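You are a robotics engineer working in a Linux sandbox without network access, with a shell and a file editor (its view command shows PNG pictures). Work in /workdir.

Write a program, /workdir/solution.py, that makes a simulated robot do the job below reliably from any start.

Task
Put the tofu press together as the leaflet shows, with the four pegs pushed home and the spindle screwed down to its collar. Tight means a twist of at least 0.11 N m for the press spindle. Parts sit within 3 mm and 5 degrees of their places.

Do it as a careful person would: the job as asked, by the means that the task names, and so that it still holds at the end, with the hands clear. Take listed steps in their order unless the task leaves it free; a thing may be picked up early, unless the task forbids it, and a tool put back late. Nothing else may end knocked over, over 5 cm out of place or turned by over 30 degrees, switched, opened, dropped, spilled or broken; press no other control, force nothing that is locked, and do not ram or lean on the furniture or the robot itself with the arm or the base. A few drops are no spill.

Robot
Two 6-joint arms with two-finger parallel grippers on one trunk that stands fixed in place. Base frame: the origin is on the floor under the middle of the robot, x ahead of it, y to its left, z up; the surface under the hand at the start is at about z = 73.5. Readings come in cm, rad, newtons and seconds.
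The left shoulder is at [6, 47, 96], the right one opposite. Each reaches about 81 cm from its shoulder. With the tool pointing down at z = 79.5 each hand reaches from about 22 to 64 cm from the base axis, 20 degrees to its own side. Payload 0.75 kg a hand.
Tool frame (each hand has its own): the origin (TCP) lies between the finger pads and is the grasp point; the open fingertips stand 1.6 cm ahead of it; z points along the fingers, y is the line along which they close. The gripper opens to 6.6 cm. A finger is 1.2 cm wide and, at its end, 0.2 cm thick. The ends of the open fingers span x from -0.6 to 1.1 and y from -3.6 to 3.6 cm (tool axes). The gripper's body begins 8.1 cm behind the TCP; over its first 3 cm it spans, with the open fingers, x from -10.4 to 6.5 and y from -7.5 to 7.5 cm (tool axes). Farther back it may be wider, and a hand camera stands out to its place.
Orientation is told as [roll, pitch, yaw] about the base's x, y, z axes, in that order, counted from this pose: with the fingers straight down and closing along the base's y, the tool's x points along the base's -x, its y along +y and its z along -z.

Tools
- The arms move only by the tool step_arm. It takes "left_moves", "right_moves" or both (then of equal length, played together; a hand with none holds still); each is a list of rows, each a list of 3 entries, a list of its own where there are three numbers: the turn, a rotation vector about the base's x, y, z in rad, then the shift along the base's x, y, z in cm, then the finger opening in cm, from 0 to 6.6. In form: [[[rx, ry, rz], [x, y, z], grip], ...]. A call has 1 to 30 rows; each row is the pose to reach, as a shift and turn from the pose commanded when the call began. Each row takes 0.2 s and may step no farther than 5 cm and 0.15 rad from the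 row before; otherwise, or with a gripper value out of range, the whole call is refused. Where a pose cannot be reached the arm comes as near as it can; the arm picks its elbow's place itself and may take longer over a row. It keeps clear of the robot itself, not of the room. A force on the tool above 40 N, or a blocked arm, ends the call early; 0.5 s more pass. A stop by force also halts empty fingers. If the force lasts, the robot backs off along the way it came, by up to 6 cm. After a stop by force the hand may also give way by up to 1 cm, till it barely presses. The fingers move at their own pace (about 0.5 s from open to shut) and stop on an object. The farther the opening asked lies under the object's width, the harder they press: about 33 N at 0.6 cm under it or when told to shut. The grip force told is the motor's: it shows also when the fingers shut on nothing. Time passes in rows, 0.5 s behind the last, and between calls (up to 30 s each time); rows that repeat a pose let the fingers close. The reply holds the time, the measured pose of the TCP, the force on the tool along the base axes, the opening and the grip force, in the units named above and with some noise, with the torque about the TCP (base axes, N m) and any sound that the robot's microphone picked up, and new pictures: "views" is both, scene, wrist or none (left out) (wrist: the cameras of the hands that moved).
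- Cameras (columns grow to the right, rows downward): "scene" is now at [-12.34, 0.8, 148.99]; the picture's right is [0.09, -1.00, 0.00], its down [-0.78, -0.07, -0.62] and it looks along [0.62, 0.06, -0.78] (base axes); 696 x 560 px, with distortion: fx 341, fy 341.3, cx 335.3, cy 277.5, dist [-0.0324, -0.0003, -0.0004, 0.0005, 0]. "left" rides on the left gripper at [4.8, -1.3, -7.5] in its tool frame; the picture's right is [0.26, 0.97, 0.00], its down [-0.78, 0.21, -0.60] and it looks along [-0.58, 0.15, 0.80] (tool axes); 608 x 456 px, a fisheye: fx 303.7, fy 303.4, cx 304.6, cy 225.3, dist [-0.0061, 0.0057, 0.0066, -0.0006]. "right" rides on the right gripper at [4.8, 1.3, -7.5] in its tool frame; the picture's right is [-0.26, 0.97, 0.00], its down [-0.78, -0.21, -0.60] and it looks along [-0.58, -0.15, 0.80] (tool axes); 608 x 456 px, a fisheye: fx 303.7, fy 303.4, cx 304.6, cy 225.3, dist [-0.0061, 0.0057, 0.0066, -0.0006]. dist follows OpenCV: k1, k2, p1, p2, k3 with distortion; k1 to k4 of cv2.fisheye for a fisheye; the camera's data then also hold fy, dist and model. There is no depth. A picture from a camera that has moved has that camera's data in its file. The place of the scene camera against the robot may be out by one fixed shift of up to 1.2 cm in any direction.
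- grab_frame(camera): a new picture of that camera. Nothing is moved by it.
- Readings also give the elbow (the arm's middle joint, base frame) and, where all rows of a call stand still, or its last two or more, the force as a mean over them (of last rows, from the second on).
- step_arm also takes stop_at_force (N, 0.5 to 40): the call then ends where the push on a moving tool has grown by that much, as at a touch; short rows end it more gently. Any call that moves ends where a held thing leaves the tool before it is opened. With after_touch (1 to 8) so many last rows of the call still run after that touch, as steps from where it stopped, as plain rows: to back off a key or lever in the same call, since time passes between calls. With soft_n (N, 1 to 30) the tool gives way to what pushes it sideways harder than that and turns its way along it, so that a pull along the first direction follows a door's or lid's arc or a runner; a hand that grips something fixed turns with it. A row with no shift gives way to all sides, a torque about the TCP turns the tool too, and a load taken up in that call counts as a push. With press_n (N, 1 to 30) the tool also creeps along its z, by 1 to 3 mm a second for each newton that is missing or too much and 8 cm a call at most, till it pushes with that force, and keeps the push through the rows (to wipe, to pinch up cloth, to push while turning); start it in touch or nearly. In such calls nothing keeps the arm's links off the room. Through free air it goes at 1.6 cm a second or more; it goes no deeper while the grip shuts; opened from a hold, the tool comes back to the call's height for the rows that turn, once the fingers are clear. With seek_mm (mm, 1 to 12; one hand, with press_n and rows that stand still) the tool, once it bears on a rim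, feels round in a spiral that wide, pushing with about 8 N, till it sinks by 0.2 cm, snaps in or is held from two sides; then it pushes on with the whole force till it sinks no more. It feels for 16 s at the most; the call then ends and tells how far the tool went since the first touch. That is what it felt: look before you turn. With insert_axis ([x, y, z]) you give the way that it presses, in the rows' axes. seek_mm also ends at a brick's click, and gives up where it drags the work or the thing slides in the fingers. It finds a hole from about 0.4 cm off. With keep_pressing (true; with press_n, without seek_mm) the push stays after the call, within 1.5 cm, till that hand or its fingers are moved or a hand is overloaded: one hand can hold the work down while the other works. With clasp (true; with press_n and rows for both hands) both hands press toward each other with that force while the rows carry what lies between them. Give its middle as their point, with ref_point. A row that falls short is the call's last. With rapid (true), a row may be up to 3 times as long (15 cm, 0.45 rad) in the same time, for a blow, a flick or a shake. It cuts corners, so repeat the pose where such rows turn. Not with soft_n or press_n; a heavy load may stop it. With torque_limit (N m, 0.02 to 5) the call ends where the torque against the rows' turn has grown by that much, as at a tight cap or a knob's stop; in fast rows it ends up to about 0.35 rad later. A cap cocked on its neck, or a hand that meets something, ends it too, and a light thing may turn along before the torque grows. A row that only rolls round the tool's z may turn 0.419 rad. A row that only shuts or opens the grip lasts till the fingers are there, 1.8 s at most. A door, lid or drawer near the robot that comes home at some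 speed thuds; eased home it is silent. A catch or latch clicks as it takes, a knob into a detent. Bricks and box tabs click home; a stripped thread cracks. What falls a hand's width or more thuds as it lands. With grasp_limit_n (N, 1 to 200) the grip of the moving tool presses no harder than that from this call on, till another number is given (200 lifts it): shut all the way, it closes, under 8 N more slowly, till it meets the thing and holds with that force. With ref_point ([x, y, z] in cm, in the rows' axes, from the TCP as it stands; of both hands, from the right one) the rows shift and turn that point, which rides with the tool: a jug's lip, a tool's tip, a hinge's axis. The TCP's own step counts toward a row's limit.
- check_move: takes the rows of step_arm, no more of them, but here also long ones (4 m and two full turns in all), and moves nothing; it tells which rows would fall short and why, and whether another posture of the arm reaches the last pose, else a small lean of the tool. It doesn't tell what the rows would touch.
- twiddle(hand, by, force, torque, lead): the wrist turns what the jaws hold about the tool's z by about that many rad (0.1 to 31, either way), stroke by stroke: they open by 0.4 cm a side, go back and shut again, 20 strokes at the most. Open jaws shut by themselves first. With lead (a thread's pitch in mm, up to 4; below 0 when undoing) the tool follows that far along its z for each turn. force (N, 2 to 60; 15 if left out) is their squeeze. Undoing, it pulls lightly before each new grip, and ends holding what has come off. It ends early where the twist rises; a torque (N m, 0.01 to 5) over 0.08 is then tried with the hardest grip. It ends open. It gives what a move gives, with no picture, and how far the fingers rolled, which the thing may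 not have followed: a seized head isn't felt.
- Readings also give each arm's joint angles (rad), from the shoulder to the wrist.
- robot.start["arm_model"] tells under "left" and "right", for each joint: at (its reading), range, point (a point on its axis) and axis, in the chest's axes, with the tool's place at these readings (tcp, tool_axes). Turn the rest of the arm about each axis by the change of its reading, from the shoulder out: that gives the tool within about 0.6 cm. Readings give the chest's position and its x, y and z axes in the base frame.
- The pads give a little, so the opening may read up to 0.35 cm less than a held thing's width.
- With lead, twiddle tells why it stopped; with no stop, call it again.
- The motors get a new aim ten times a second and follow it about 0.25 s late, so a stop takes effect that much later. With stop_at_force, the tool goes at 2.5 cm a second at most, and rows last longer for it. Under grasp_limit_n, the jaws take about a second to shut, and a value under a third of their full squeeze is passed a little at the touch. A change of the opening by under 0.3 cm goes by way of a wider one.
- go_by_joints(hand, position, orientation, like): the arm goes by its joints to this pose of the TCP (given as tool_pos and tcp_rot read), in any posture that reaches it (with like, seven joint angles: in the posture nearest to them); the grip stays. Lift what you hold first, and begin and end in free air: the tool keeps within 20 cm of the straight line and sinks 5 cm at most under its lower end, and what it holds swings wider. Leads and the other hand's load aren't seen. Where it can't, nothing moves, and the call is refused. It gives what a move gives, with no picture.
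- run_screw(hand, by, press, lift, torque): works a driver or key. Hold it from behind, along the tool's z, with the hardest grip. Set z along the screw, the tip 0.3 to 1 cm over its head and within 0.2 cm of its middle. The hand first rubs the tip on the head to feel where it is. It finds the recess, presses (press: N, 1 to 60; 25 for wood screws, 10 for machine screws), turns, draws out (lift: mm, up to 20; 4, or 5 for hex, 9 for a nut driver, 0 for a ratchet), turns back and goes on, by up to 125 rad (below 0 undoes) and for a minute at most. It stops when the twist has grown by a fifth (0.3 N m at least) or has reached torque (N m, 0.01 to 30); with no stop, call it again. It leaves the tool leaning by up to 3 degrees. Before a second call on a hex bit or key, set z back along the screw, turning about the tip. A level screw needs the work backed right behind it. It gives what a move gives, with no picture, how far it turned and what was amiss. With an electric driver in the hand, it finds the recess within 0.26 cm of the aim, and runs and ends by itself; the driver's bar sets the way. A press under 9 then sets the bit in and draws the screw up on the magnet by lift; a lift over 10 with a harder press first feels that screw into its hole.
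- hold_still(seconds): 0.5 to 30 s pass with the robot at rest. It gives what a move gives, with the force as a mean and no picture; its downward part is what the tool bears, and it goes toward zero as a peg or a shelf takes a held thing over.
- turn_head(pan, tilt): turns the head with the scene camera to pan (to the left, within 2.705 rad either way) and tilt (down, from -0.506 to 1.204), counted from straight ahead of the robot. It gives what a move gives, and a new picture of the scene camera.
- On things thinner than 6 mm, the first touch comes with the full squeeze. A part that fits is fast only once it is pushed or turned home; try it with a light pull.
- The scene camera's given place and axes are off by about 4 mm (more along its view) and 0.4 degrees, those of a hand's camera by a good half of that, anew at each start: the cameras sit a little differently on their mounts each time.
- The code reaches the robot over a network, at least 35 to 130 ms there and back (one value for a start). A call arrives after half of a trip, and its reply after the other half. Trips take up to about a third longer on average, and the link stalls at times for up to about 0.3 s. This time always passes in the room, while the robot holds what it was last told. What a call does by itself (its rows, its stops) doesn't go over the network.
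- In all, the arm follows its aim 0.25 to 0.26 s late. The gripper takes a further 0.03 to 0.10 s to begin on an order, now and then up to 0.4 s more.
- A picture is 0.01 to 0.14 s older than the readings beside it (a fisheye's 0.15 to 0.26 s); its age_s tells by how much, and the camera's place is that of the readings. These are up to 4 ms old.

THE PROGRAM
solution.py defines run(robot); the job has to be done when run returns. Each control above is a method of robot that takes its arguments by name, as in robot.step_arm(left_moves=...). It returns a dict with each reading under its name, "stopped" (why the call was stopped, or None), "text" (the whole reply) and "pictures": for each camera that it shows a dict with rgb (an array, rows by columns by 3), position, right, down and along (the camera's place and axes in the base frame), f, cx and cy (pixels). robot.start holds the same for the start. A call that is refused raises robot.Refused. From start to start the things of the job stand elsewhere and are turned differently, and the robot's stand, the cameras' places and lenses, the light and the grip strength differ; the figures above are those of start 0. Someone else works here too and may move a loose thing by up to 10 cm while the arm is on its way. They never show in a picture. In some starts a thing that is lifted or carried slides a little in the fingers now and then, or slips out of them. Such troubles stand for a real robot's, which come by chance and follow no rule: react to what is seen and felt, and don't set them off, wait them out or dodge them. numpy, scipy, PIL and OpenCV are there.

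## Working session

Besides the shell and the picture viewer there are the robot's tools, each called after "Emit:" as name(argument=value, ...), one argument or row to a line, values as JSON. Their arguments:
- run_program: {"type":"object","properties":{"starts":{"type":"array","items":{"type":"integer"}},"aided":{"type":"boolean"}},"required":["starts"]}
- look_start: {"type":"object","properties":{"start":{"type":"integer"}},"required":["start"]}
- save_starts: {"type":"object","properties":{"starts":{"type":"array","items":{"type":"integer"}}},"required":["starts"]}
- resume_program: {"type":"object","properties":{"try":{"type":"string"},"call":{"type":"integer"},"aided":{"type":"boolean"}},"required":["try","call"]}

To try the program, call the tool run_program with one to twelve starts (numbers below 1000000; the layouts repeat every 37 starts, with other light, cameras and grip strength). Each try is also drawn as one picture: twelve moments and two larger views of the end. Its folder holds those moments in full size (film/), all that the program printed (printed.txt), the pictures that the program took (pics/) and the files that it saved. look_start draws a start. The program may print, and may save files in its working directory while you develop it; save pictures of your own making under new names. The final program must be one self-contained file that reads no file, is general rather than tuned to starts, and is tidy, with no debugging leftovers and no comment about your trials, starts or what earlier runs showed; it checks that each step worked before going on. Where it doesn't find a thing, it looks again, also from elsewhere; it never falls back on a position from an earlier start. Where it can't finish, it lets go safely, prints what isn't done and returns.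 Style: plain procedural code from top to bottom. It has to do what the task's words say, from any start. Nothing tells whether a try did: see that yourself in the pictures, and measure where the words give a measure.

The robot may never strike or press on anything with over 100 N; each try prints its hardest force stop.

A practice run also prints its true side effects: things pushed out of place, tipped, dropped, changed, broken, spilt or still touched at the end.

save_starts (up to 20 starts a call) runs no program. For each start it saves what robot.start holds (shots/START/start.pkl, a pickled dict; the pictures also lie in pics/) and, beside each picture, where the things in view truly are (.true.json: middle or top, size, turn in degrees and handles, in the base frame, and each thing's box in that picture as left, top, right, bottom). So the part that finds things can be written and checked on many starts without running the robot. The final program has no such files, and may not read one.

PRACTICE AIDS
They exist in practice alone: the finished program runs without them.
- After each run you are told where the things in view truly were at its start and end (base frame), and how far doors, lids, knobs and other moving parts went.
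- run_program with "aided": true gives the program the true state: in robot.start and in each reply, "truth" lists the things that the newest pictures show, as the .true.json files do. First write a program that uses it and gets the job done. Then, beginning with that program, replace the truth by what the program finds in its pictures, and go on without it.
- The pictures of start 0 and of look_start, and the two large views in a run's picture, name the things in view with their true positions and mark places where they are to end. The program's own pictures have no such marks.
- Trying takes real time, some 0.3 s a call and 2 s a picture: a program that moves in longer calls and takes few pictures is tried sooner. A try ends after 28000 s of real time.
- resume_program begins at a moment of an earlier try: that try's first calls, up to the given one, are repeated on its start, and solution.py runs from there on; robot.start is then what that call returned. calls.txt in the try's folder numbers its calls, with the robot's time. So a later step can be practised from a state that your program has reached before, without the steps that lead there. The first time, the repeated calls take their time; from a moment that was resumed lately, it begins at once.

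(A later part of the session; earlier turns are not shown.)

```bash
cd /workdir; cat src/50_plan.py
```

```text
# ---------------------------------------------------------------- clearance and routes

FAR = 3.0
STANDOFF = 5.0
WIDE = 6.6
JOINT_PACE = np.array([1.5, 1.5, 1.3, 1.0, 1.0, 1.0])


def body_distance(name, points):
    """Signed distance from points, in a body's axes, to the body."""
    body, least = model(name), np.full(points.shape[:-1], 1e3)
    for into_solid, half, is_round in zip(inv(body["frames"]), body["half"], body["round"]):
        local = np.abs(at(into_solid, points))
        if is_round:
            local[..., X], local[..., Y] = norm(local[..., :2]), 0
        beyond = local - half
        least = np.minimum(least, norm(np.maximum(beyond, 0)) + np.minimum(beyond.max(-1), 0))
    return least


def balls_gap(centres, radii, others, other_radii):
    """Per ball, the gap to the nearest of the other balls."""
    squared = norm(centres)[..., None] ** 2 + norm(others) ** 2 - 2 * centres @ others.T
    return (np.sqrt(np.abs(squared)) - other_radii).min(-1) - radii


def clearance(hand, q, opening, skip=None, other=None, load=None):
    """The least gap, up to FAR, between an arm at many postures and the bodies.

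    One body may be skipped, the other arm may be taken in at given postures, and a load (a
    part's pose in the tool's axes) makes the skipped part ride along.
    """
    centres, radii = arm_balls(hand, q, opening)
    if load is not None:
        points = at(tool_pose(hand, q) @ load, model(skip)["points"][::4])
        centres, radii = np.concatenate([centres, points], -2), np.r_[radii, np.zeros(points.shape[-2])]
    radii = np.broadcast_to(radii, centres.shape[:-1])
    gap = np.minimum(FAR, np.maximum(centres[..., X] - 17, centres[..., Z] - 84) - radii)
    for name in bodies():
        if name != skip:
            local, edge = at(inv(pose_of(name)), centres), model(name)["points"]
            near = (norm(local - np.clip(local, edge.min(0), edge.max(0))) < radii + FAR) | (name == "mat")
            gap[near] = np.minimum(gap[near], body_distance(name, local[near]) - radii[near])
    for other_q in [] if other is None else other:
        others, other_radii = arm_balls(OTHER[hand], other_q, ARMS[OTHER[hand]]["width"])
        near = norm(centres - np.clip(centres, others.min(0), others.max(0))) < radii + FAR + 4
        gap[near] = np.minimum(gap[near], balls_gap(centres[near], radii[near], others, other_radii))
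    return gap.min(-1)


def room(hand, q, opening, other=None):
    """The clearance of a hand and what it holds, with the other arm where it stands."""
    name = held_by(hand)
    other = [posture(OTHER[hand])] if other is None else other
    return clearance(hand, q, opening, name, other, LOCAL[name] if name else None)


def route(hand, goal, opening):
    """Postures through which an arm gets clear of everything to a goal; None if none are found."""
    ends = np.array([posture(hand), goal])
    end_gaps = room(hand, ends, opening)

    def is_clear(q):
        away = 8 * norm((q[:, None] - ends) * JOINT_PACE)
        return room(hand, q, opening) > np.minimum(1.8, (np.minimum(end_gaps, 1.2) - 0.45 + away / 4).min(1))

    raised = joints_for(hand, shift(grid([0], [0], (4, 8, 14)))[:, None] @ tool_pose(hand, ends)).reshape(-1, 6)
    between = ends[0] + RANDOM.uniform(-0.1, 1.1, (60, 1)) * (ends[1] - ends[0])
    between += RANDOM.normal([0, -0.2, 0, 0, 0, 0], [0.15, 0.2, 0.25, 0.15, 0.25, 0.15], between.shape)
    nodes = np.clip(np.vstack([raised, ends - [0, 0.25, 0, 0, 0, 0], between]), JOINT_LOW, JOINT_HIGH)
    nodes = np.vstack([ends, nodes[is_clear(nodes)]])
    lengths, checked = norm((nodes[:, None] - nodes) * JOINT_PACE) + 0.1, set()
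    for _ in range(150):
        previous = dijkstra(lengths, indices=1, return_predecessors=True)[1]
        if previous[0] < 0:
            break
        path = [0]
        while path[-1] != 1:
            path.append(previous[path[-1]])
        for a, b in zip(path, path[1:]):
            if (a, b) not in checked and not is_clear(np.linspace(nodes[a], nodes[b], int(20 * lengths[a, b]))).all():
                lengths[a, b] = lengths[b, a] = np.inf
                break
            checked.add((a, b))
        else:
            return nodes[path]
    return None


# ---------------------------------------------------------------- grasps

# Per kind: the point between the pads, the axis along which they close, the width, and a penalty.
GRIPS = {
    "bed": [((SOCKET_X + x, 0, 4.7), Y, 3.68, 0) for x in (0, 1.6)],
    "upright": [((0, 0, z), axis, 2 if axis == Y else 3 if z < SHOULDER_Z else 1.8, abs(z - 9) / 10)
                for z in (4.5, 8.5, 11.5, 15) for axis in (X, Y)],
    "slat": [((0, y, z), X, 4.6, y / 5 + z - 1.2) for y in (0, 1.4, 2.7) for z in (1.25, 1.5)],
    "long side": [((x, 0, 4.8), Y, 1.1, x / 8) for x in (0, 1.5, 3, 4.6)] + [((2, 0.7, 3), Z, 6, 3)],
    "short side": [((x, 0, 4.8), Y, 1.1, x / 8) for x in (0, 2.3, 4.6)] + [((2, 0.7, 3), Z, 6, 3)],
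    "lid": [((x, 0, 4.1), Y, 2.8, x / 5) for x in (0, 1.9)] + [((0, 0, 4.2), X, 6, 1.5)]
           + [((4.9, 0, 0.55), Z, 1.1, 2), ((0, 3.4, 0.55), Z, 1.1, 2)],
    "beam": [((x, 0, 1.35), Y, 3.6, x * x / 30) for x in (0, 2.5, 5, 8)] + [((3, 0.6, 1.1), Z, 2.2, 2)],
    "block": [((0, 0, z), Y, 3.6, abs(z - 2.5)) for z in (1.8, 2.5, 3.0)],
    "peg": [((0, 0, z), Y, 1.6, z - 5.8) for z in (5.8, 6.15)] + [((0, 0, z), Y, 0.8, 0.5) for z in (1.2, 3.4)],
    "spindle": [((0, 0, 7.6), Y, KNOB_WIDTH, 0), ((0, 0, 5.3), Y, 2.62, 1), ((0, 0, 1.8), Y, 1.5, 0.7)],
}


def grasps_of(name):
    """Tool poses in a part's axes, per symmetry and grasp, with each grasp's width and penalty."""
    rows = []
    for point, axis, width, penalty in GRIPS[PARTS[name]]:
        closing = shift(point) @ (turn(Z, -PI / 2), EYE, turn(X, PI / 2))[axis]
        tools = (closing @ turn(Y, np.arange(36) * PI / 18)[:, None] @ turns(2) @ inv(shift(PAD))).reshape(-1, 4, 4)
        centres, radii = hand_balls("left", width + 0.1)
        free = (body_distance(name, at(tools, centres)) > radii).all(1)
        rows += [(tool, width, penalty) for tool in tools[free]]
    tools, widths, penalties = (np.array(column) for column in zip(*rows))
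    return symmetries(name)[:, None] @ tools, widths, penalties


GRASPS = {kind: grasps_of(name) for name, kind in PARTS.items() if kind in GRIPS}


def strain(q):
    """A penalty for postures near a stretched elbow, a straight wrist or a joint limit."""
    near = np.maximum(0, JOINT_LOW + 0.35 - q) ** 2 + np.maximum(0, q - JOINT_HIGH + 0.2) ** 2
    return 25 * near.sum(-1) + 0.05 * (np.abs(q[..., 3]) + np.abs(q[..., 5]))


def holding_costs(hand, name, poses, tools, widths, slack=0, standoff=STANDOFF):
    """The cost of holding a part by each grasp through the poses, gripping or letting go at the first.

    With slack, a grasp that the hand already has may come a little nearer to things and to the joints' limits.
    """
    backs = [poses[0] @ tools @ shift((0, 0, -distance)) for distance in (standoff / 2, standoff)]
    reach = np.array([pose @ tools for pose in poses] + backs)
    q, costs = joints_for(hand, reach), np.full(tools.shape[:-2], np.inf)
    able = (leeway(q).min(0) > 0.04 - 0.06 * slack) & (np.ptp(q, axis=0).max(-1) < 2.6) & (reach[0, ..., Z, Z] < 0.4)
    if able.any():
        q, openings = q[:, able], np.broadcast_to(widths + 0.6, able.shape)[able]
        gaps = np.full(able.sum(), FAR)
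        for some in q:
            free = gaps > 0.04
            gaps[free] = np.minimum(gaps[free], clearance(hand, some[free], openings[free], name) + 0.2 * slack)
        costs[able] = np.where(gaps > 0.04, strain(q).max(0) + 0.25 / (np.abs(gaps) + 0.1), np.inf)
    return costs


def picking_costs(hand, name, tools, widths):
    return holding_costs(hand, name, [pose_of(name), shift(4 * UP) @ pose_of(name)], tools, widths)


def placing_costs(hand, name, job, tools, widths, slack=0):
    """The cost of placing a part by each grasp; from the mould's parts the fingers can also leave upward."""
    poses = [goal_of(job) @ shift((0, 0, job[height])) for height in ("floor", "hover")]
    costs = holding_costs(hand, name, poses, tools, widths, slack)
    if job["kind"] in ("slat", "long side", "short side", "lid"):
        costs = np.minimum(costs, 1 + holding_costs(hand, name, poses, tools, widths, slack, standoff=0))
    return costs


def jaw_opening(hand, name, tool, width):
    """The widest opening with which a hand can come to a grasp or leave it."""
    q = joints_for(hand, tool @ shift(grid([0], [0], (0, -1.5, -3, -STANDOFF))))
    openings = np.minimum(WIDE, width + np.array([3, 2.2, 1.6, 1.1, 0.7]))
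    gaps = np.array([clearance(hand, q, opening, name, [posture(OTHER[hand])]) for opening in openings])
    return openings[np.argmax((gaps > np.minimum(0.5, gaps[-1] - 0.1)).all(1))]


MEETINGS = (shift(grid((36, 44), (-10, 0, 10), (92, 100, 108)))[:, None]
            @ from_step(np.c_[np.zeros((150, 3)), Rotation.random(150, random_state=0).as_rotvec()])).reshape(-1, 4, 4)


def plan_handover(name, giver, given, given_width, taken, taken_width):
    """The cost and the part's pose for passing it from one grasp to another."""
    taker, backs = OTHER[giver], shift(grid([0], [0], (0, -2.5, -STANDOFF)))
    (centres, radii), (others, other_radii) = hand_balls(giver, given_width + 0.9), hand_balls(taker, taken_width + 0.9)
    gap = min(balls_gap(at(given @ backs, centres), radii, at(taken, others), other_radii).min(),
              balls_gap(at(taken @ backs, others), other_radii, at(given, centres), radii).min())
    if gap > 0.25:
        giving = joints_for(giver, MEETINGS @ given)
        poses, giving = MEETINGS[leeway(giving) > 0.25], giving[leeway(giving) > 0.25]
        taking = joints_for(taker, poses @ taken)
        costs = strain(giving) + strain(taking) + poses[:, Z, 3] / 30 - 3 + np.abs(poses[:, Y, 3]) / 100
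        for k in np.argsort(costs + 99 * (leeway(taking) < 0.25))[:25]:
            one, two = joints_for(giver, poses[k] @ given @ backs), joints_for(taker, poses[k] @ taken @ backs)
            if (leeway(np.vstack([one, two])).min() > 0.1
                    and clearance(giver, one, WIDE, name, load=inv(given)).min() > 2.5
                    and clearance(taker, two, WIDE, name).min() > 2.5):
                return costs[k] + 0.5 / gap, poses[k]
    return np.inf, None


def best_handover(name, giver, given, widths, costs, taking_costs):
    """The cheapest pair of a giver's and a taker's grasp: cost, both their indices, and the part's pose."""
    tools, taken_widths, _ = GRASPS[PARTS[name]]
    facing = np.einsum("ai,sgi->asg", given[:, :3, Z], tools[..., :3, Z])
    apart = norm(given[:, None, None, :3, 3] - tools[..., :3, 3])
    rough = costs[:, None, None] + taking_costs + 99 * (facing > 0.05 * apart + 0.1)
    rough = rough + 0.5 * facing + 2 / (apart + 0.3) + RANDOM.uniform(0, 1, rough.shape)
    best, tried = (np.inf, None, None, None), 0
    for a, s, g in zip(*np.unravel_index(np.argsort(rough, axis=None)[:600], rough.shape)):
        if rough[a, s, g] > 90 or tried > 12:
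            break
        cost, pose = plan_handover(name, giver, given[a], widths[a], tools[s, g], taken_widths[g])
        tried += cost < np.inf
        if cost + costs[a] + taking_costs[g] < best[0]:
            best = (cost + costs[a] + taking_costs[g], a, (s, g), pose)
    return best


def final_costs(hand, name, job):
    """Per grasp, the cost of placing a part with it."""
    tools, widths, penalties = GRASPS[PARTS[name]]
    return placing_costs(hand, name, job, tools, widths).min(0) + penalties


def plan_pick(job, names, variety):
    """The part to fetch for a job, the hand, its grasp and the grasp's width; variety lets other grasps win.

    The grasp suits the job, or suits passing the part to the other hand for it; None if none does.
    """
    tools, widths, penalties = GRASPS[job["kind"]]
    placing = {hand: final_costs(hand, names[0], job) for hand in HANDS}
    chance = penalties + RANDOM.uniform(0, variety, tools.shape[:2])
    picking = {(name, hand): picking_costs(hand, name, tools, widths) + chance for name in names for hand in HANDS}
    least, best = np.inf, None
    for (name, hand), costs in picking.items():
        total = costs + placing[hand]
        s, g = np.unravel_index(total.argmin(), total.shape)
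        if total[s, g] < least:
            least, best = total[s, g], (hand, name, tools[s, g], widths[g])
    for (name, hand), costs in sorted(picking.items(), key=lambda item: item[1].min()):
        if costs.min() + placing[OTHER[hand]].min() + 3 < least:
            order = np.argsort(costs + RANDOM.uniform(0, 1, costs.shape), axis=None)[:40]
            s, g = np.unravel_index(order, costs.shape)
            cost, a, _, _ = best_handover(name, hand, tools[s, g], widths[g], costs[s, g], placing[OTHER[hand]])
            if cost + 1.5 < least:
                least, best = cost + 1.5, (hand, name, tools[s[a], g[a]], widths[g[a]])
    return best


def easiest_pick(names, variety, hands=HANDS):
    """Any grasp on one of the parts, if need be a skewed one that turns the part as the jaws shut."""
    tools, widths, penalties = GRASPS[PARTS[names[0]]]
    least, best = np.inf, None
    for name in names:
        pads = inv(pose_of(name)) @ shift((pose_of(name) @ tools @ shift(PAD))[..., :3, 3])
        for skew in (0, 0.15, -0.15, 0.3, -0.3):
            skewed = pads @ turn(Z, skew) @ inv(pads) @ tools
            for hand in hands:
                costs = picking_costs(hand, name, skewed, widths + 4 * abs(skew)) + penalties + 10 * abs(skew)
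                s, g = np.unravel_index((costs + RANDOM.uniform(0, variety, costs.shape)).argmin(), costs.shape)
                if costs[s, g] < least:
                    least, best = costs[s, g], (hand, name, tools[s, g], widths[g], skewed[s, g])
    return best


def is_grippable(name):
    return min(picking_costs(hand, name, *GRASPS[PARTS[name]][:2]).min() for hand in HANDS) < 2.5


def is_placeable(name, job):
    return min(final_costs(hand, name, job).min() for hand in HANDS) < np.inf


def without(name, test):
    """A test's outcome if a part were not there."""
    parent = PARENT.pop(name)
    outcome = test()
    PARENT[name] = parent
    return outcome


# ---------------------------------------------------------------- making room

WORK_SPOT = shift((48, 3, 0)) @ turn(Z, -PI / 2)


def bed_frame():
    """The bed's pose, with its y pointing away from the robot."""
    bed = pose_of("bed")
    return bed @ turn(Z, PI * (bed[X, Y] < 0))


def bed_excess():
    """How far the bed stands outside the region in which the arms reach all of its seats."""
    bed = bed_frame()
    far_side = min(norm((at(bed, np.array([[-17 * SIDE[hand], LONG_Y, 0]]))[0] - shoulder(hand))[:2]) for hand in HANDS)
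    return max(far_side - 55.8, abs(bed[X, 3] - 48) - 5.5, abs(bed[Y, 3]) - 14, 20 * (abs(bed[X, X]) - 0.3))


def floor_gaps(name, poses):
    """Per pose, the gap between a part's footprint and the other loose things; -1 off the free mat."""
    mat, body = pose_of("mat"), model(name)
    feet = at(inv(mat) @ poses, np.vstack([body["points"][::6], body["cloud"][::4]])) * [1, 1, 0] + UP
    gaps = [body_distance(other, at(inv(pose_of(other)) @ mat, feet)).min(-1)
            for other in bodies() if other != name and PARENT[other] == "mat"]
    return np.where(np.abs(body_distance("mat", feet) - 1).max(-1) < 0.5, np.min(gaps, 0), -1)


def presses_on(name):
    """Tool poses, in a part's axes, that have the fingertips just over the middle of its top."""
    points = at(pose_of(name), model(name)["points"])
    top = np.r_[(points.min(0) + points.max(0))[:2] / 2, points[:, Z].max() + 0.3]
    heading, tilt, roll = grid(np.arange(36) * PI / 18, np.arange(0, 1.1, 0.15), (0, PI)).T
    tips = shift(top + np.outer(0.85 * np.sin(tilt), UP)) @ turn(Z, heading) @ turn(Y, PI - tilt) @ turn(Z, roll)
    return inv(pose_of(name)) @ tips @ inv(shift(FINGERTIP))


def plan_slide(name, suits):
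    """The shortest free slide over the mat after which a test holds: hand, grasp, width and the part's steps.

    The bed is gripped by a socket; any other part is dragged under the fingertips.
    """
    start, resting = pose_of(name), LOCAL[name]
    tools, width = (GRASPS["bed"][0].reshape(-1, 4, 4), GRASPS["bed"][1][0]) if name == "bed" else (presses_on(name), 0)
    centre = inv(start) @ shift(at(start, model(name)["cloud"]).mean(0))
    offsets = (0, 1, -1, 2, -2, 3.5, -3.5, 5, -5, 7, -7, 10, -10, 14, -14)
    moves = grid(offsets, offsets, [0], [0], [0], (0, 0.1, -0.1, 0.2, -0.2, 0.45, -0.45, 0.7, -0.7))
    moves = moves[floor_gaps(name, start @ centre @ from_step(moves) @ inv(centre)) > 0.4]
    for move in sorted(moves, key=lambda move: norm(move * [1, 1, 0, 0, 0, 15]))[1:500]:
        steps = centre @ from_step(np.outer(np.linspace(0, 1, 16), move)) @ inv(centre)
        if floor_gaps(name, start @ steps[4::3]).min() > 0.3:
            LOCAL[name] = resting @ steps[-1]
            good, LOCAL[name] = suits(), resting
            if good:
                costs = np.array([holding_costs(hand, name, start @ steps[::5], tools, width) for hand in HANDS])
                k, g = np.unravel_index(costs.argmin(), costs.shape)
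                if costs[k, g] < np.inf:
                    return HANDS[k], tools[g], width, steps
    return None


def onward_costs(name, job, poses):
    """Per resting pose, how hard it is to pick a part up there again, at best in a grasp that suits its job."""
    (tools, _, penalties), costs = GRASPS[PARTS[name]], np.full(len(poses), 9.0)
    for hand in HANDS:
        placing = np.minimum(final_costs(hand, name, job), 4 + penalties)
        some = np.argsort(placing + RANDOM.uniform(0, 0.5, len(placing)))[:16]
        reach = poses[:, None, None] @ tools[::-(-len(tools) // 6), some]
        q = joints_for(hand, reach)
        unable = (leeway(q) < 0.05) | (reach[..., Z, Z] > -0.45)
        costs = np.minimum(costs, (strain(q) + placing[some] + 9 * unable).min((1, 2)))
    return costs


def plan_rest(job, hand, name, grasp, width):
    """The cost and the pose, on a free part of the mat elsewhere, for setting a part down from a grasp."""
    spots = pose_of("mat") @ shift(grid(np.arange(-24, 13, 2), np.arange(-42, 43, 2), [0]))
    spots = spots[norm((spots - pose_of(name))[:, :2, 3]) > 8]
    for bed in () if "lower right peg" in FITTED else (WORK_SPOT, bed_frame()):
        spots = spots[np.abs((inv(bed) @ spots)[:, X, 3]) > 20]
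    for rest in resting_poses(name, True):
        poses = spots @ turns(12)[:, None] @ rest
        poses = poses[leeway(joints_for(hand, poses @ grasp)) > 0.05]
        gaps = np.concatenate([floor_gaps(name, some) for some in np.array_split(poses, 8)])
        poses, gaps = poses[gaps > 0.6], gaps[gaps > 0.6]
        costs = 3 / np.minimum(gaps, 5) + onward_costs(name, job, poses)
        for some in np.array_split(np.argsort(costs), 8):
            total = costs[some] + holding_costs(hand, name, [EYE, shift(4 * UP)], poses[some] @ grasp, width)
            if np.isfinite(total).any():
                return total.min(), poses[some[total.argmin()]]
    return np.inf, None


# ---------------------------------------------------------------- viewpoints

def plan_view(hand, groups, distances, tilts, other=None, across=None):
    """A posture from which a hand's camera shows most of each group of points; None if there is none.

    The other arm may go through the given postures; a view square to the given lines is preferred.
    """
    centre = np.mean([group.mean(0) for group in groups], 0)
    heading, tilt, roll, distance = grid(np.arange(24) * PI / 12, tilts, np.arange(12) * PI / 6, distances).T
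    views = (shift(centre) @ turn(Z, heading) @ turn(Y, PI - tilt) @ turn(Z, roll)
             @ shift(np.outer(distance, (0, 0, -1))) @ turn(X, -0.33))
    mount, now = LOCAL[hand + " camera"], posture(hand)
    q = joints_for(hand, views @ inv(mount))
    q = np.vstack([now, RANDOM.permutation(q[leeway(q) > 0.08])[:300]])
    q = q[room(hand, q, WIDE, other) > 2][:70]
    points, parts = np.vstack(groups), np.cumsum([len(group) for group in groups])[:-1]
    solids, other_now, scores = solids_in(EYE, bodies()), posture(OTHER[hand]), []
    for candidate, view in zip(q, tool_pose(hand, q) @ mount):
        local = at(inv(view), points)
        rays, balls = unit(local), arms_before(hand, view, {hand: candidate, OTHER[hand]: other_now})
        depth = np.minimum(cast(dict(solids, frames=inv(view) @ solids["frames"]), rays)[0], arm_depth(balls, rays))
        shown = (depth > norm(local) - 0.1) & (np.abs(rays[:, :2]) < (0.8, 0.64)).all(1) & (rays[:, Z] > 0.55)
        shown = shown * np.minimum(1, min(distances) / norm(local)) ** 2
        score = np.prod([some.mean() + 0.02 for some in np.split(shown, parts)]) ** (1 / len(groups))
        for line in [] if across is None else across:
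            score *= 0.3 + norm(np.cross(unit(centre - view[:3, 3]), unit(line)))
        scores.append(np.log(score) - 0.05 * norm(candidate - now) - 0.15 * (candidate != now).any())
    return q[np.argmax(scores)] if scores else None
```

```bash
cd /workdir; cat src/70_task.py
```

```text
# ---------------------------------------------------------------- the leaflet

def job(label, kind, seat, depth, tips, guides=(), floor=0.0):
    """One part to fit.

    It goes in along its own -z toward its seat in the bed's axes, from the height at which its
    tips meet their holes (depth) to the one at which pushing ends (floor). Guides are the
    earlier jobs whose parts it goes into or onto, one for each tip.
    """
    return dict(label=label, kind=kind, seat=seat, depth=depth, hover=depth + 2.6, floor=floor,
                tips=np.array(tips, float), guides=guides)


def leaflet():
    ends, origin, level = (("left", -1), ("right", 1)), [(0, 0, 0)], turn(X, PI / 2)
    jobs = [job(f"{end} upright", "upright", shift((a * SOCKET_X, 0, PLATE)), 3.6, [(-1.5, 0, 0), (1.5, 0, 0)])
            for end, a in ends]
    jobs += [job(f"lower {end} peg", "peg", shift((a * SOCKET_X, PEG_SHANK - 1.84, PLATE + LOWER_HOLE)) @ level,
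                 PEG_SHANK, origin) for end, a in ends]
    jobs += [job(f"{end} slat", "slat", shift((a * SLAT_X, 0, PLATE)), 1.05, [(0, -2.2, 0), (0, 2.2, 0)])
             for end, a in ends]
    jobs += [job(f"{end} long side", "long side", shift((0, b * LONG_Y, PLATE)), 0.7, [(-4.5, 0, 0), (4.5, 0, 0)])
             for end, b in (("far", 1), ("near", -1))]
    jobs += [job(f"{end} short side", "short side", shift((a * SHORT_X, 0, PLATE)) @ turn(Z, PI / 2), 6.0,
                 [(-LONG_Y, 0, 1.5), (LONG_Y, 0, 1.5)], ("near long side", "far long side")) for end, a in ends]
    jobs += [job("lid", "lid", shift((0, 0, PLATE + 1.6)), 4.4, [(-5.8, 0, 0), (5.8, 0, 0)],
                 ("left short side", "right short side")),
             job("block", "block", shift((0, 0, PLATE + 5.8)), 1.0, origin, ("lid",)),
             job("beam", "beam", shift((0, 0, PLATE + SHOULDER_Z)), 4.6, [(-SOCKET_X, 0, 0), (SOCKET_X, 0, 0)],
                 ("left upright", "right upright"))]
    jobs += [job(f"upper {end} peg", "peg", shift((a * SOCKET_X, PEG_SHANK - 1.8, PLATE + UPPER_HOLE)) @ level,
                 PEG_SHANK - 0.8, origin, (f"{end} upright",)) for end, a in ends]
    return jobs + [job("spindle", "spindle", shift((0, 0, PLATE + SHOULDER_Z + BEAM_TOP - COLLAR_Z)), COLLAR_Z,
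                       origin, ("beam",), COLLAR_Z - THREAD_Z)]


JOBS = {entry["label"]: entry for entry in leaflet()}
FITTED = {}


def job_for(name):
    """The next job that takes a part of this kind."""
    return min((entry for entry in JOBS.values() if entry["kind"] == PARTS[name]), key=lambda entry: entry["label"] in FITTED)


def nearest_twin(name, pose):
    """Of the poses in which a part looks the same, the one nearest to how it is turned now."""
    twins = pose @ symmetries(name)
    return twins[np.argmax((twins[:, :3, :3] * pose_of(name)[:3, :3]).sum((1, 2)))]


def seat_of(job):
    return bed_frame() @ job["seat"]


def goal_of(job):
    """A job's seat, shifted and turned by as much as its guides stand off theirs."""
    seat, tips, moved = seat_of(job), job["tips"], []
    if not job["guides"] or any(FITTED.get(label) not in PARENT for label in job["guides"]):
        return seat
    for tip, label in zip(tips, job["guides"]):
        name = FITTED[label]
        moved.append(at(inv(seat) @ pose_of(name) @ inv(nearest_twin(name, seat_of(JOBS[label]))) @ seat, tip[None])[0])
    span = moved[-1] - moved[0]
    return seat @ shift(np.mean(moved - tips, 0) * [1, 1, len(moved) == 1]) @ turn(Z, np.arctan2(span[Y], span[X]))


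def misfit(name, job):
    """How high a part stands over its goal, how far its tips are off sideways, and how far it leans."""
    error = inv(nearest_twin(name, goal_of(job))) @ pose_of(name)
    off = at(error, job["tips"]) - job["tips"]
    return off[:, Z].mean(), norm(off[:, :2]).max(), np.arccos(min(1, error[Z, Z]))


def is_started(name, job):
    height, aside, lean = misfit(name, job)
    return -0.6 < height < job["depth"] - 0.3 and aside < 0.6 and lean < 0.25


def is_home(name, job, slack=0.0):
    """Whether a part is down in its place; the spindle only has to be down on its thread."""
    height, _, lean = misfit(name, job)
    allowed = {"spindle": 0.3, "peg": 0.13}.get(job["kind"], 0.18) + slack
    return is_started(name, job) and height < job["floor"] + allowed and (lean < 0.065 + slack / 4 or job["kind"] == "peg")


# ---------------------------------------------------------------- handling parts

def grip(robot, hand, name, grasp, width):
    """Shut the fingers on a part and check that they have it."""
    opening = ARMS[hand]["grip"]
    set_grip(robot, hand, 0)
    loosen(name, [0.08, 0.3, 0.08, 0.1, 0.02, 0.1], pose_of(hand) @ shift(PAD))
    if not width - 0.6 < ARMS[hand]["width"] < width + 0.3:
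        set_grip(robot, hand, opening)
        raise RuntimeError(f"the {hand} hand missed the {PARTS[name]}")
    ARMS[hand]["holding"] = width
    attach(name, hand)
    slid = to_step(LOCAL[name] @ grasp) * [1, 0, 1, 0, 1, 0]
    constrain(hand, name, grasp @ inv(from_step(slid)), [9, 0.04, 9, 0.015, 9, 0.015])


def reach_for(robot, hand, name, grasp, width):
    """Bring the open fingers round a part, making sure on the way that it is still there."""
    planned = pose_of(name) @ grasp
    cameras = HANDS if PARENT[name] in HANDS else [hand]

    def check():
        moved = to_step(inv(planned) @ pose_of(name) @ grasp)
        if norm(moved[:3]) > 1.5 or norm(moved[3:]) > 0.25:
            raise RuntimeError(f"the {PARTS[name]} has moved")

    travel(robot, hand, joints_for(hand, planned @ shift((0, 0, -STANDOFF))), jaw_opening(hand, name, planned, width))
    if not is_seen(look(robot, cameras, held_by(OTHER[hand]))[1], name) and PARENT[name] == "mat" and name != "bed":
        del PARENT[name]
        raise RuntimeError(f"the {PARTS[name]} is no longer where it was")
    check()
    settle(robot, hand, pose_of(name) @ grasp @ shift((0, 0, -3.3)), planned[:3, Z], 0.2)
    glide(robot, hand, pose_of(name) @ grasp @ shift((0, 0, -1.1)))
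    look(robot, cameras)
    check()
    glide(robot, hand, pose_of(name) @ grasp, 0.6, 0.4)
    if norm((pose_of(hand) - pose_of(name) @ grasp)[:3, 3]) > 0.18:
        glide(robot, hand, pose_of(name) @ grasp, learning=0)


def take(robot, hand, name, grasp, width, skewed=None):
    reach_for(robot, hand, name, grasp if skewed is None else skewed, width)
    grip(robot, hand, name, grasp, width)


def back_off(robot, hand, name):
    """Open the fingers round a part and draw the hand away."""
    back = -pose_of(hand)[:3, Z]
    set_grip(robot, hand, jaw_opening(hand, name, pose_of(hand), ARMS[hand]["holding"]))
    get_clear(robot, hand, [back, unit(back + UP), UP])


def let_go(robot, name, support):
    """Leave a part to a support, and look at how it stands."""
    hand = PARENT[name]
    attach(name, support)
    back_off(robot, hand, name)
    loosen(name, 1.5 * JOLT)
    shaken(hand)
    look(robot, doubted=name)


def shaken(hand):
    """Allow for what a hand's push may have done to its load and to the press."""
    may_slip(hand, 1)
    loosen("bed", JOLT * FLAT)
    for name in bodies():
        if PARENT[name] == "bed":
            loosen(name, JOLT * [1, 1, 0.3, 0.5, 0.5, 0.5] * (1 if LOCAL[name][Z, 3] > 3 else 0.3))


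def put_down(robot, name):
    """Set a held part down on a free spot of the mat."""
    hand = PARENT[name]
    get_clear(robot, hand, [UP])
    pose = plan_rest(job_for(name), hand, name, inv(LOCAL[name]), ARMS[hand]["holding"])[1]
    if pose is None:
        raise RuntimeError(f"there is no room to set the {PARTS[name]} down")
    travel(robot, hand, joints_for(hand, shift(4 * UP) @ pose @ inv(LOCAL[name])))
    look(robot, [hand], name)
    settle(robot, hand, shift(UP) @ pose @ inv(LOCAL[name]), -UP, 0.25)
    glide(robot, hand, shift(-0.3 * UP) @ pose @ inv(LOCAL[name]), 0.4, 0)
    let_go(robot, name, "mat")


def hand_over(robot, name, job, variety):
    """Pass a part to the other hand in a grasp that suits the job; failing that, in any grasp, or set it down."""
    giver, (tools, widths, penalties) = PARENT[name], GRASPS[PARTS[name]]
    suiting = final_costs(OTHER[giver], name, job)
    costs = np.minimum(suiting, penalties + 20) if variety % 2 else suiting
    _, _, taken, pose = best_handover(name, giver, inv(LOCAL[name])[None], [ARMS[giver]["holding"]], np.zeros(1), costs)
    if pose is None:
        put_down(robot, name)
    else:
        travel(robot, giver, joints_for(giver, pose @ inv(LOCAL[name])))
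        take(robot, OTHER[giver], name, tools[taken], widths[taken[1]])
        back_off(robot, giver, name)
    if pose is None or suiting[taken[1]] == np.inf:
        raise RuntimeError("the grasp does not suit yet")


def slide(robot, name, hand, grasp, width, steps):
    """Slide a part over the mat: gripped or, with no width, under the fingertips."""
    reach_for(robot, hand, name, grasp, width)
    if width:
        set_grip(robot, hand, 0)
    poses = pose_of(name) @ steps[[0, *range(len(steps))]]
    follow(robot, hand, joints_for(hand, shift(-UP * (width == 0)) @ poses @ grasp), 0)
    put(name, "mat", poses[-1], RESTING)
    ARMS[hand]["holding"] = width
    back_off(robot, hand, name)
    survey(robot, [])


def make_way(robot, names, suits, variety):
    """Set aside the neighbour that keeps a test from holding for one of some parts, or slide that part to where it holds.

    If neither helps, the nearest neighbour goes.
    """
    nearer = np.vstack([at(pose_of(name), model(name)["points"]) for name in names]) - (1, 0, 0)
    gaps = {other: body_distance(other, at(inv(pose_of(other)), nearer)).min()
            for other in bodies()[2:] if other not in names and PARENT[other] == "mat"}
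    near = [other for other in sorted(gaps, key=gaps.get) if gaps[other] < 12 and PARTS[other] not in RACK_SLOTS]
    if any(set_aside(robot, other, variety) for other in near if without(other, lambda: any(map(suits, names)))):
        return
    for name in names:
        plan = plan_slide(name, lambda: suits(name)) if name == "bed" or is_flat(name) else None
        if plan:
            return slide(robot, name, *plan)
    if not any(set_aside(robot, other, variety) for other in near):
        raise RuntimeError(f"the {PARTS[names[0]]} is out of reach")


def set_aside(robot, name, variety):
    """Move a part to a free spot within reach; False if that cannot be done."""
    picks = [pick for pick in (easiest_pick([name], variety, [hand]) for hand in HANDS) if pick]
    costs = [plan_rest(job_for(name), *pick[:4])[0] for pick in picks]
    if min(costs, default=np.inf) == np.inf:
        return False
    take(robot, *picks[np.argmin(costs)])
    put_down(robot, name)
    return True


def is_flat(name):
    return np.ptp(at(pose_of(name), model(name)["points"])[:, Z]) < 3.2


def draw_bed_near(robot, job, variety):
    """Take a step toward having the bed within reach of both arms; True once it is."""
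    if bed_excess() < (5 if "far long side" in FITTED else 1):
        return True
    plan = plan_slide("bed", lambda: bed_excess() < -1 and pose_of("bed")[X, 3] < WORK_SPOT[X, 3] + 2)
    if plan:
        slide(robot, "bed", *plan)
    else:
        make_way(robot, ["bed"], lambda name: bed_excess() < -0.5, variety)
    return False


def fetch_early(robot, job, variety):
    """Bring a part nearer that the growing press would shut off from both hands; True if there is none."""
    state, spare, shut_off = remember(), list(PARTS), []
    for later in JOBS.values():
        name = next(name for name in spare if PARTS[name] == later["kind"])
        spare.remove(name)
        if name in PARENT and not is_grippable(name):
            shut_off.append(name)
        put(name, "bed", seat_of(later), JOLT)
    restore(state)
    return not any(is_grippable(name) and set_aside(robot, name, variety) for name in shut_off)


# ---------------------------------------------------------------- fitting parts

def tool_at(name, job, height, aside=(0, 0)):
    """The tool's pose that holds a part at a height over its goal."""
    return nearest_twin(name, goal_of(job)) @ shift((*aside, height)) @ inv(LOCAL[name])


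def watch(robot, name, job, anew):
    """Bring the free hand's camera to where it sees a part meet its place; anew, from another side."""
    hand = PARENT[name]
    tips, mouth = at(pose_of(name), job["tips"]), at(goal_of(job), job["tips"] + (0, 0, job["depth"]))
    own = at(pose_of(name), model(name)["points"])
    press = np.vstack([at(pose_of(other), model(other)["points"]) for other in ["bed", *FITTED.values()]])
    groups = [points[np.argsort(norm(points - spot))[:count]] for points, spots, count in
              ((own, tips, 50), (press, mouth, 80)) for spot in spots]
    seated = tool_at(name, job, 0)
    sweep = joints_for(hand, np.array([pose_of(hand), seated, seated @ shift((0, 0, -STANDOFF))]))
    lines = [mouth.mean(0) - pose_of(each + " camera")[:3, 3] for each in (HANDS if anew else [hand])]
    q = plan_view(OTHER[hand], groups, (16, 20, 25, 32), (0.4, 0.65, 0.9, 1.15), sweep, lines)
    travel(robot, OTHER[hand], parking(OTHER[hand]) if q is None else q)


def line_up(robot, name, job, aside):
    """Hold a part half a stride over the mouth of its place, as exactly as the cameras can tell."""
    hand, heading, height = PARENT[name], -goal_of(job)[:3, Z], job["depth"] + STRIDE / 2
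    settle(robot, hand, tool_at(name, job, height + 0.5, aside), heading, 0, at(LOCAL[name], job["tips"]), 1)
    for attempt in range(4):
        tool, tips = tool_at(name, job, height, aside), at(LOCAL[name], job["tips"])
        if attempt == 3 or attempt and off_line(at(tool, tips) - at(pose_of(hand), tips), heading) < 0.09:
            return run_up(hand, tool, heading, at(tool, tips).mean(0))[-1]
        settle(robot, hand, tool, heading, 0.06, tips)
        look(robot)


def rub(robot, name, job):
    """Move a part round in a small spiral while it bears lightly on what stops it."""
    hand, height, share = PARENT[name], misfit(name, job)[0] - 0.45, np.linspace(0, 1, 20)[1:, None]
    spiral = 0.3 * np.minimum(share / 0.75, (1 - share) / 0.25) ** 0.7 * np.c_[np.cos(17 * share), np.sin(17 * share)]
    follow(robot, hand, joints_for(hand, np.array([tool_at(name, job, height, aside) for aside in spiral])), 0)


def start_in(robot, name, job, aside):
    """Lower a part through the mouth of its place, feeling for it if need be."""
    hand = PARENT[name]
    follow(robot, hand, [line_up(robot, name, job, aside)], 0)
    shaken(hand)
    look(robot)
    if not is_started(name, job):
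        rub(robot, name, job)
        shaken(hand)
        look(robot)


def push_home(robot, name, job):
    """Push a started part on in steps, rubbing it free where it sticks; True once it goes no farther."""
    hand, stalls = PARENT[name], 0
    while stalls < 3 and is_started(name, job):
        before = misfit(name, job)[0]
        aim = max(job["floor"] - 0.4 - 0.2 * stalls, before - (1.6 if before < job["depth"] - 1.1 and not stalls else 0.9))
        if stalls:
            rub(robot, name, job)
        glide(robot, hand, tool_at(name, job, aim), 0.6, 0)
        shaken(hand)
        look(robot)
        if aim < job["floor"] - 0.2 and is_home(name, job, 0.08 * stalls):
            return True
        stalls += before - misfit(name, job)[0] < 0.35
    return False


def centre(robot, name, job):
    """Nudge the lid, by its handle or by the block on it, to the middle of its play in the mould."""
    hand, aim = PARENT[name], (inv(seat_of(job)) @ goal_of(job))[:3, 3] * [1, 1, 0]
    for _ in range(5):
        off = (inv(seat_of(job)) @ pose_of(name))[:3, 3] * [1, 1, 0]
        if norm(off) < 0.1:
            break
        aim = np.clip(aim - 0.7 * off, -0.4, 0.4)
        glide(robot, hand, nearest_twin(name, seat_of(job) @ shift(aim)) @ inv(LOCAL[name]), learning=0)
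        shaken(hand)
        look(robot)


def place(robot, name, job):
    """Push a part home from over its place, and let go."""
    hand = PARENT[name]
    for attempt in range(4):
        watch(robot, name, job, attempt > 0)
        look(robot, doubted=name)
        if not is_started(name, job):
            start_in(robot, name, job, RANDOM.normal(0, 0.03 * attempt, 2))
        if push_home(robot, name, job):
            if job["kind"] in ("lid", "block"):
                centre(robot, name, job)
            let_go(robot, name, "bed")
            break
        glide(robot, hand, tool_at(name, job, job["depth"] + 1.2), learning=0)
        shaken(hand)
    if held_by(hand) or not is_home(name, job):
        raise RuntimeError("it is not home yet")


def fit_part(robot, job, variety):
    """Take a job's next step from how things stand; True once its part is seen to be home."""
    spare = [name for name in PARTS if PARTS[name] == job["kind"] and name not in FITTED.values()]
    known = [name for name in spare if name in PARENT]
    held = [name for name in known if PARENT[name] in HANDS]
    started = [name for name in known if is_started(name, job)]
    if started and not held and is_home(started[0], job, min(0.1, 0.04 * variety)):
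        FITTED[job["label"]] = started[0]
    elif held and held == started:
        place(robot, held[0], job)
    elif held:
        name, hand = held[0], PARENT[held[0]]
        get_clear(robot, hand, [UP])
        costs = placing_costs(hand, name, job, symmetries(name) @ inv(LOCAL[name]), ARMS[hand]["holding"], slack=1)
        if costs.min() < np.inf:
            hover = goal_of(job) @ symmetries(name)[costs.argmin()] @ shift((0, 0, job["hover"]))
            travel(robot, hand, joints_for(hand, hover @ inv(LOCAL[name])))
            place(robot, name, job)
        else:
            hand_over(robot, name, job, variety)
    elif known and not started and not is_placeable(known[0], job):
        make_way(robot, ["bed"], lambda name: is_placeable(known[0], job), variety)
    elif known:
        pick = plan_pick(job, started or known, variety) or easiest_pick(started or known, variety)
        if pick:
            take(robot, *pick)
        else:
            make_way(robot, known, is_grippable, variety)
    else:
        survey(robot, [name for name in PARTS if name not in PARENT], True)
    return job["label"] in FITTED


# ---------------------------------------------------------------- screwing the spindle down

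SIXTH = PI / 3
PITCH = 0.5
TWIST = 0.2


def plan_stroke():
    """The hand that turns the spindle, its grasp on the knob, and how far it can turn in one stroke."""
    tools, widths, _ = GRASPS["spindle"]
    tools, options = tools[:, widths == KNOB_WIDTH].reshape(-1, 4, 4), []
    levels = pose_of("spindle") @ shift([(0, 0, 0), (0, 0, -misfit("spindle", JOBS["spindle"])[0])])
    for hand in HANDS:
        for sweep in (SIXTH, 2 * SIXTH):
            poses = [level @ turn(Z, -angle) for level in levels for angle in np.linspace(0, sweep, 4)]
            costs = holding_costs(hand, "spindle", poses, tools, WIDE - 0.6) + 3 / sweep
            options.append((costs.min(), hand, tools[costs.argmin()], sweep))
    cost, hand, grasp, sweep = min(options, key=lambda option: option[0])
    if cost == np.inf:
        raise RuntimeError("no hand can turn the spindle")
    return hand, grasp, sweep


def turn_left(end):
    """How far the spindle has still to turn, clockwise, to stand as at the end of a stroke."""
    return to_step(inv(pose_of("bed") @ end) @ pose_of("spindle"))[5]


def on_thread():
    """The spindle's pose, set upright in the middle of its hole."""
    goal = goal_of(JOBS["spindle"])
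    error = inv(goal) @ pose_of("spindle")
    return goal @ shift((0, 0, error[Z, 3])) @ turn(Z, np.arctan2(error[Y, X], error[X, X]))


def tighten(robot, job, variety):
    """Turn the spindle down by its knob, stroke by stroke; True once it is tight on its collar."""
    hand, grasp, sweep = plan_stroke()
    travel(robot, OTHER[hand], parking(OTHER[hand]))
    reach_for(robot, hand, "spindle", grasp, KNOB_WIDTH)
    end, proof = inv(pose_of("bed")) @ on_thread() @ turn(Z, -sweep), 0
    for _ in range(40):
        height = misfit("spindle", job)[0]
        grip(robot, hand, "spindle", grasp, KNOB_WIDTH)
        pace = 0.12 if height > 0.15 + PITCH * sweep / (2 * PI) else 0.035
        angles = np.arange(pace, max(turn_left(end), 0.3) + pace / 2, pace)
        poses = on_thread() @ turn(Z, -angles) @ shift(np.outer(angles, (0, 0, -PITCH / (2 * PI))))
        stopped = follow(robot, hand, joints_for(hand, poses @ inv(LOCAL["spindle"])), 0, torque_limit=TWIST)
        attach("spindle", "bed")
        LOCAL["spindle"] = inv(pose_of("bed")) @ on_thread()
        set_grip(robot, hand, WIDE)
        loosen("spindle", [0.05, 0.05, 0.15, 0.01, 0.01, 0.08])
        loosen("bed", 3 * JOLT * FLAT)
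        look(robot, [hand])
        # Two stops on the twist, with the collar seen to be down, prove it tight.
        proof = proof + (1 if stopped else 0.3) if misfit("spindle", job)[0] < 0.2 else 0
        if proof >= 2:
            back_off(robot, hand, "spindle")
            return True
        back = SIXTH * int((sweep - turn_left(end)) / SIXTH + 0.3)
        LOCAL["spindle"] = LOCAL["spindle"] @ turn(Z, back)
        angles = np.linspace(back, 0, int(back / 0.13) + 2)
        follow(robot, hand, joints_for(hand, on_thread() @ turn(Z, -angles) @ grasp), 0.6)
        if norm((pose_of(hand) - on_thread() @ grasp)[:3, 3]) > 0.18:
            glide(robot, hand, on_thread() @ grasp, learning=0)
    raise RuntimeError("the spindle does not come down")


# ---------------------------------------------------------------- the whole job

def carry_on(robot, step, job):
    """Repeat a step until it reports success, drawing both hands clear after each setback."""
    setbacks, clear = 0, True
    for _ in range(30):
        try:
            for hand in () if clear else HANDS:
                back = pose_of(held_by(hand))[:3, Z] if held_by(hand) else -pose_of(hand)[:3, Z]
                get_clear(robot, hand, [back, UP])
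            clear = True
            if step(robot, job, setbacks):
                return True
        except (RuntimeError, LookupError, ValueError, robot.Refused) as setback:
            print(f"{job['label']}: {setback}")
            setbacks, clear = setbacks + 1, False
            if setbacks > 7:
                break
    return False


def undone():
    """The jobs whose parts are not in place, also those that have come out again."""
    for label, name in list(FITTED.items()):
        if name not in PARENT or not is_home(name, JOBS[label], slack=0.14):
            del FITTED[label]
    return [label for label in JOBS if label not in FITTED]


def work_through(robot):
    """Fit, in the leaflet's order, whatever is not in place; True if every part has been fitted."""
    fitted, passed = set(FITTED), set()
    for _ in range(len(JOBS) + 6):
        for label in [label for label in undone() if label not in passed][:1]:
            carry_on(robot, draw_bed_near, JOBS[label])
            if carry_on(robot, fit_part, JOBS[label]):
                fitted.add(label)
            elif label in fitted and carry_on(robot, withdraw, JOBS[label]):
                passed.add(label)
            else:
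                return False
    return len(fitted) == len(JOBS)


def check_pegs(robot, job, variety):
    """Look closely at each peg, and take up again any that has worked its way out."""
    for hand in HANDS:
        for label in [label for label in FITTED if label.endswith(hand + " peg")]:
            name = FITTED[label]
            look_at(robot, hand, at(pose_of(name), model(name)["points"]), 15, [pose_of(name)[:3, Z]] * 3)
            loosen(name, JOLT)
            look(robot, [hand])
            if not is_home(name, JOBS[label]):
                del FITTED[label]
    return True


def withdraw(robot, job, variety):
    """Set down whatever is still held and take both hands clear."""
    for hand in HANDS:
        if held_by(hand):
            put_down(robot, held_by(hand))
    for hand in HANDS:
        travel(robot, hand, parking(hand))
    return True


def find_all(robot, job, variety):
    get_bearings(robot)
    survey(robot, [name for name in PARTS if name not in PARENT])
    return True


def assemble(robot):
    """Fit all parts and screw the spindle down, with a check of the pegs before and after; True if it is tight."""
    for step in (draw_bed_near, fetch_early):
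        carry_on(robot, step, dict(label="making room"))
    if not work_through(robot):
        return False
    carry_on(robot, check_pegs, dict(label="checking the pegs"))
    work_through(robot)
    tight = carry_on(robot, tighten, JOBS["spindle"])
    carry_on(robot, check_pegs, dict(label="checking the pegs"))
    work_through(robot)
    return tight


def run(robot):
    begin_estimate(robot.start)
    begin_arms()
    FITTED.clear()
    tight = carry_on(robot, find_all, dict(label="finding the parts")) and assemble(robot)
    carry_on(robot, withdraw, dict(label="withdrawing"))
    left = undone() + ([] if tight else ["screwing the spindle down"])
    print("Not done: " + ", ".join(left) if left else "The press is put together.")
```

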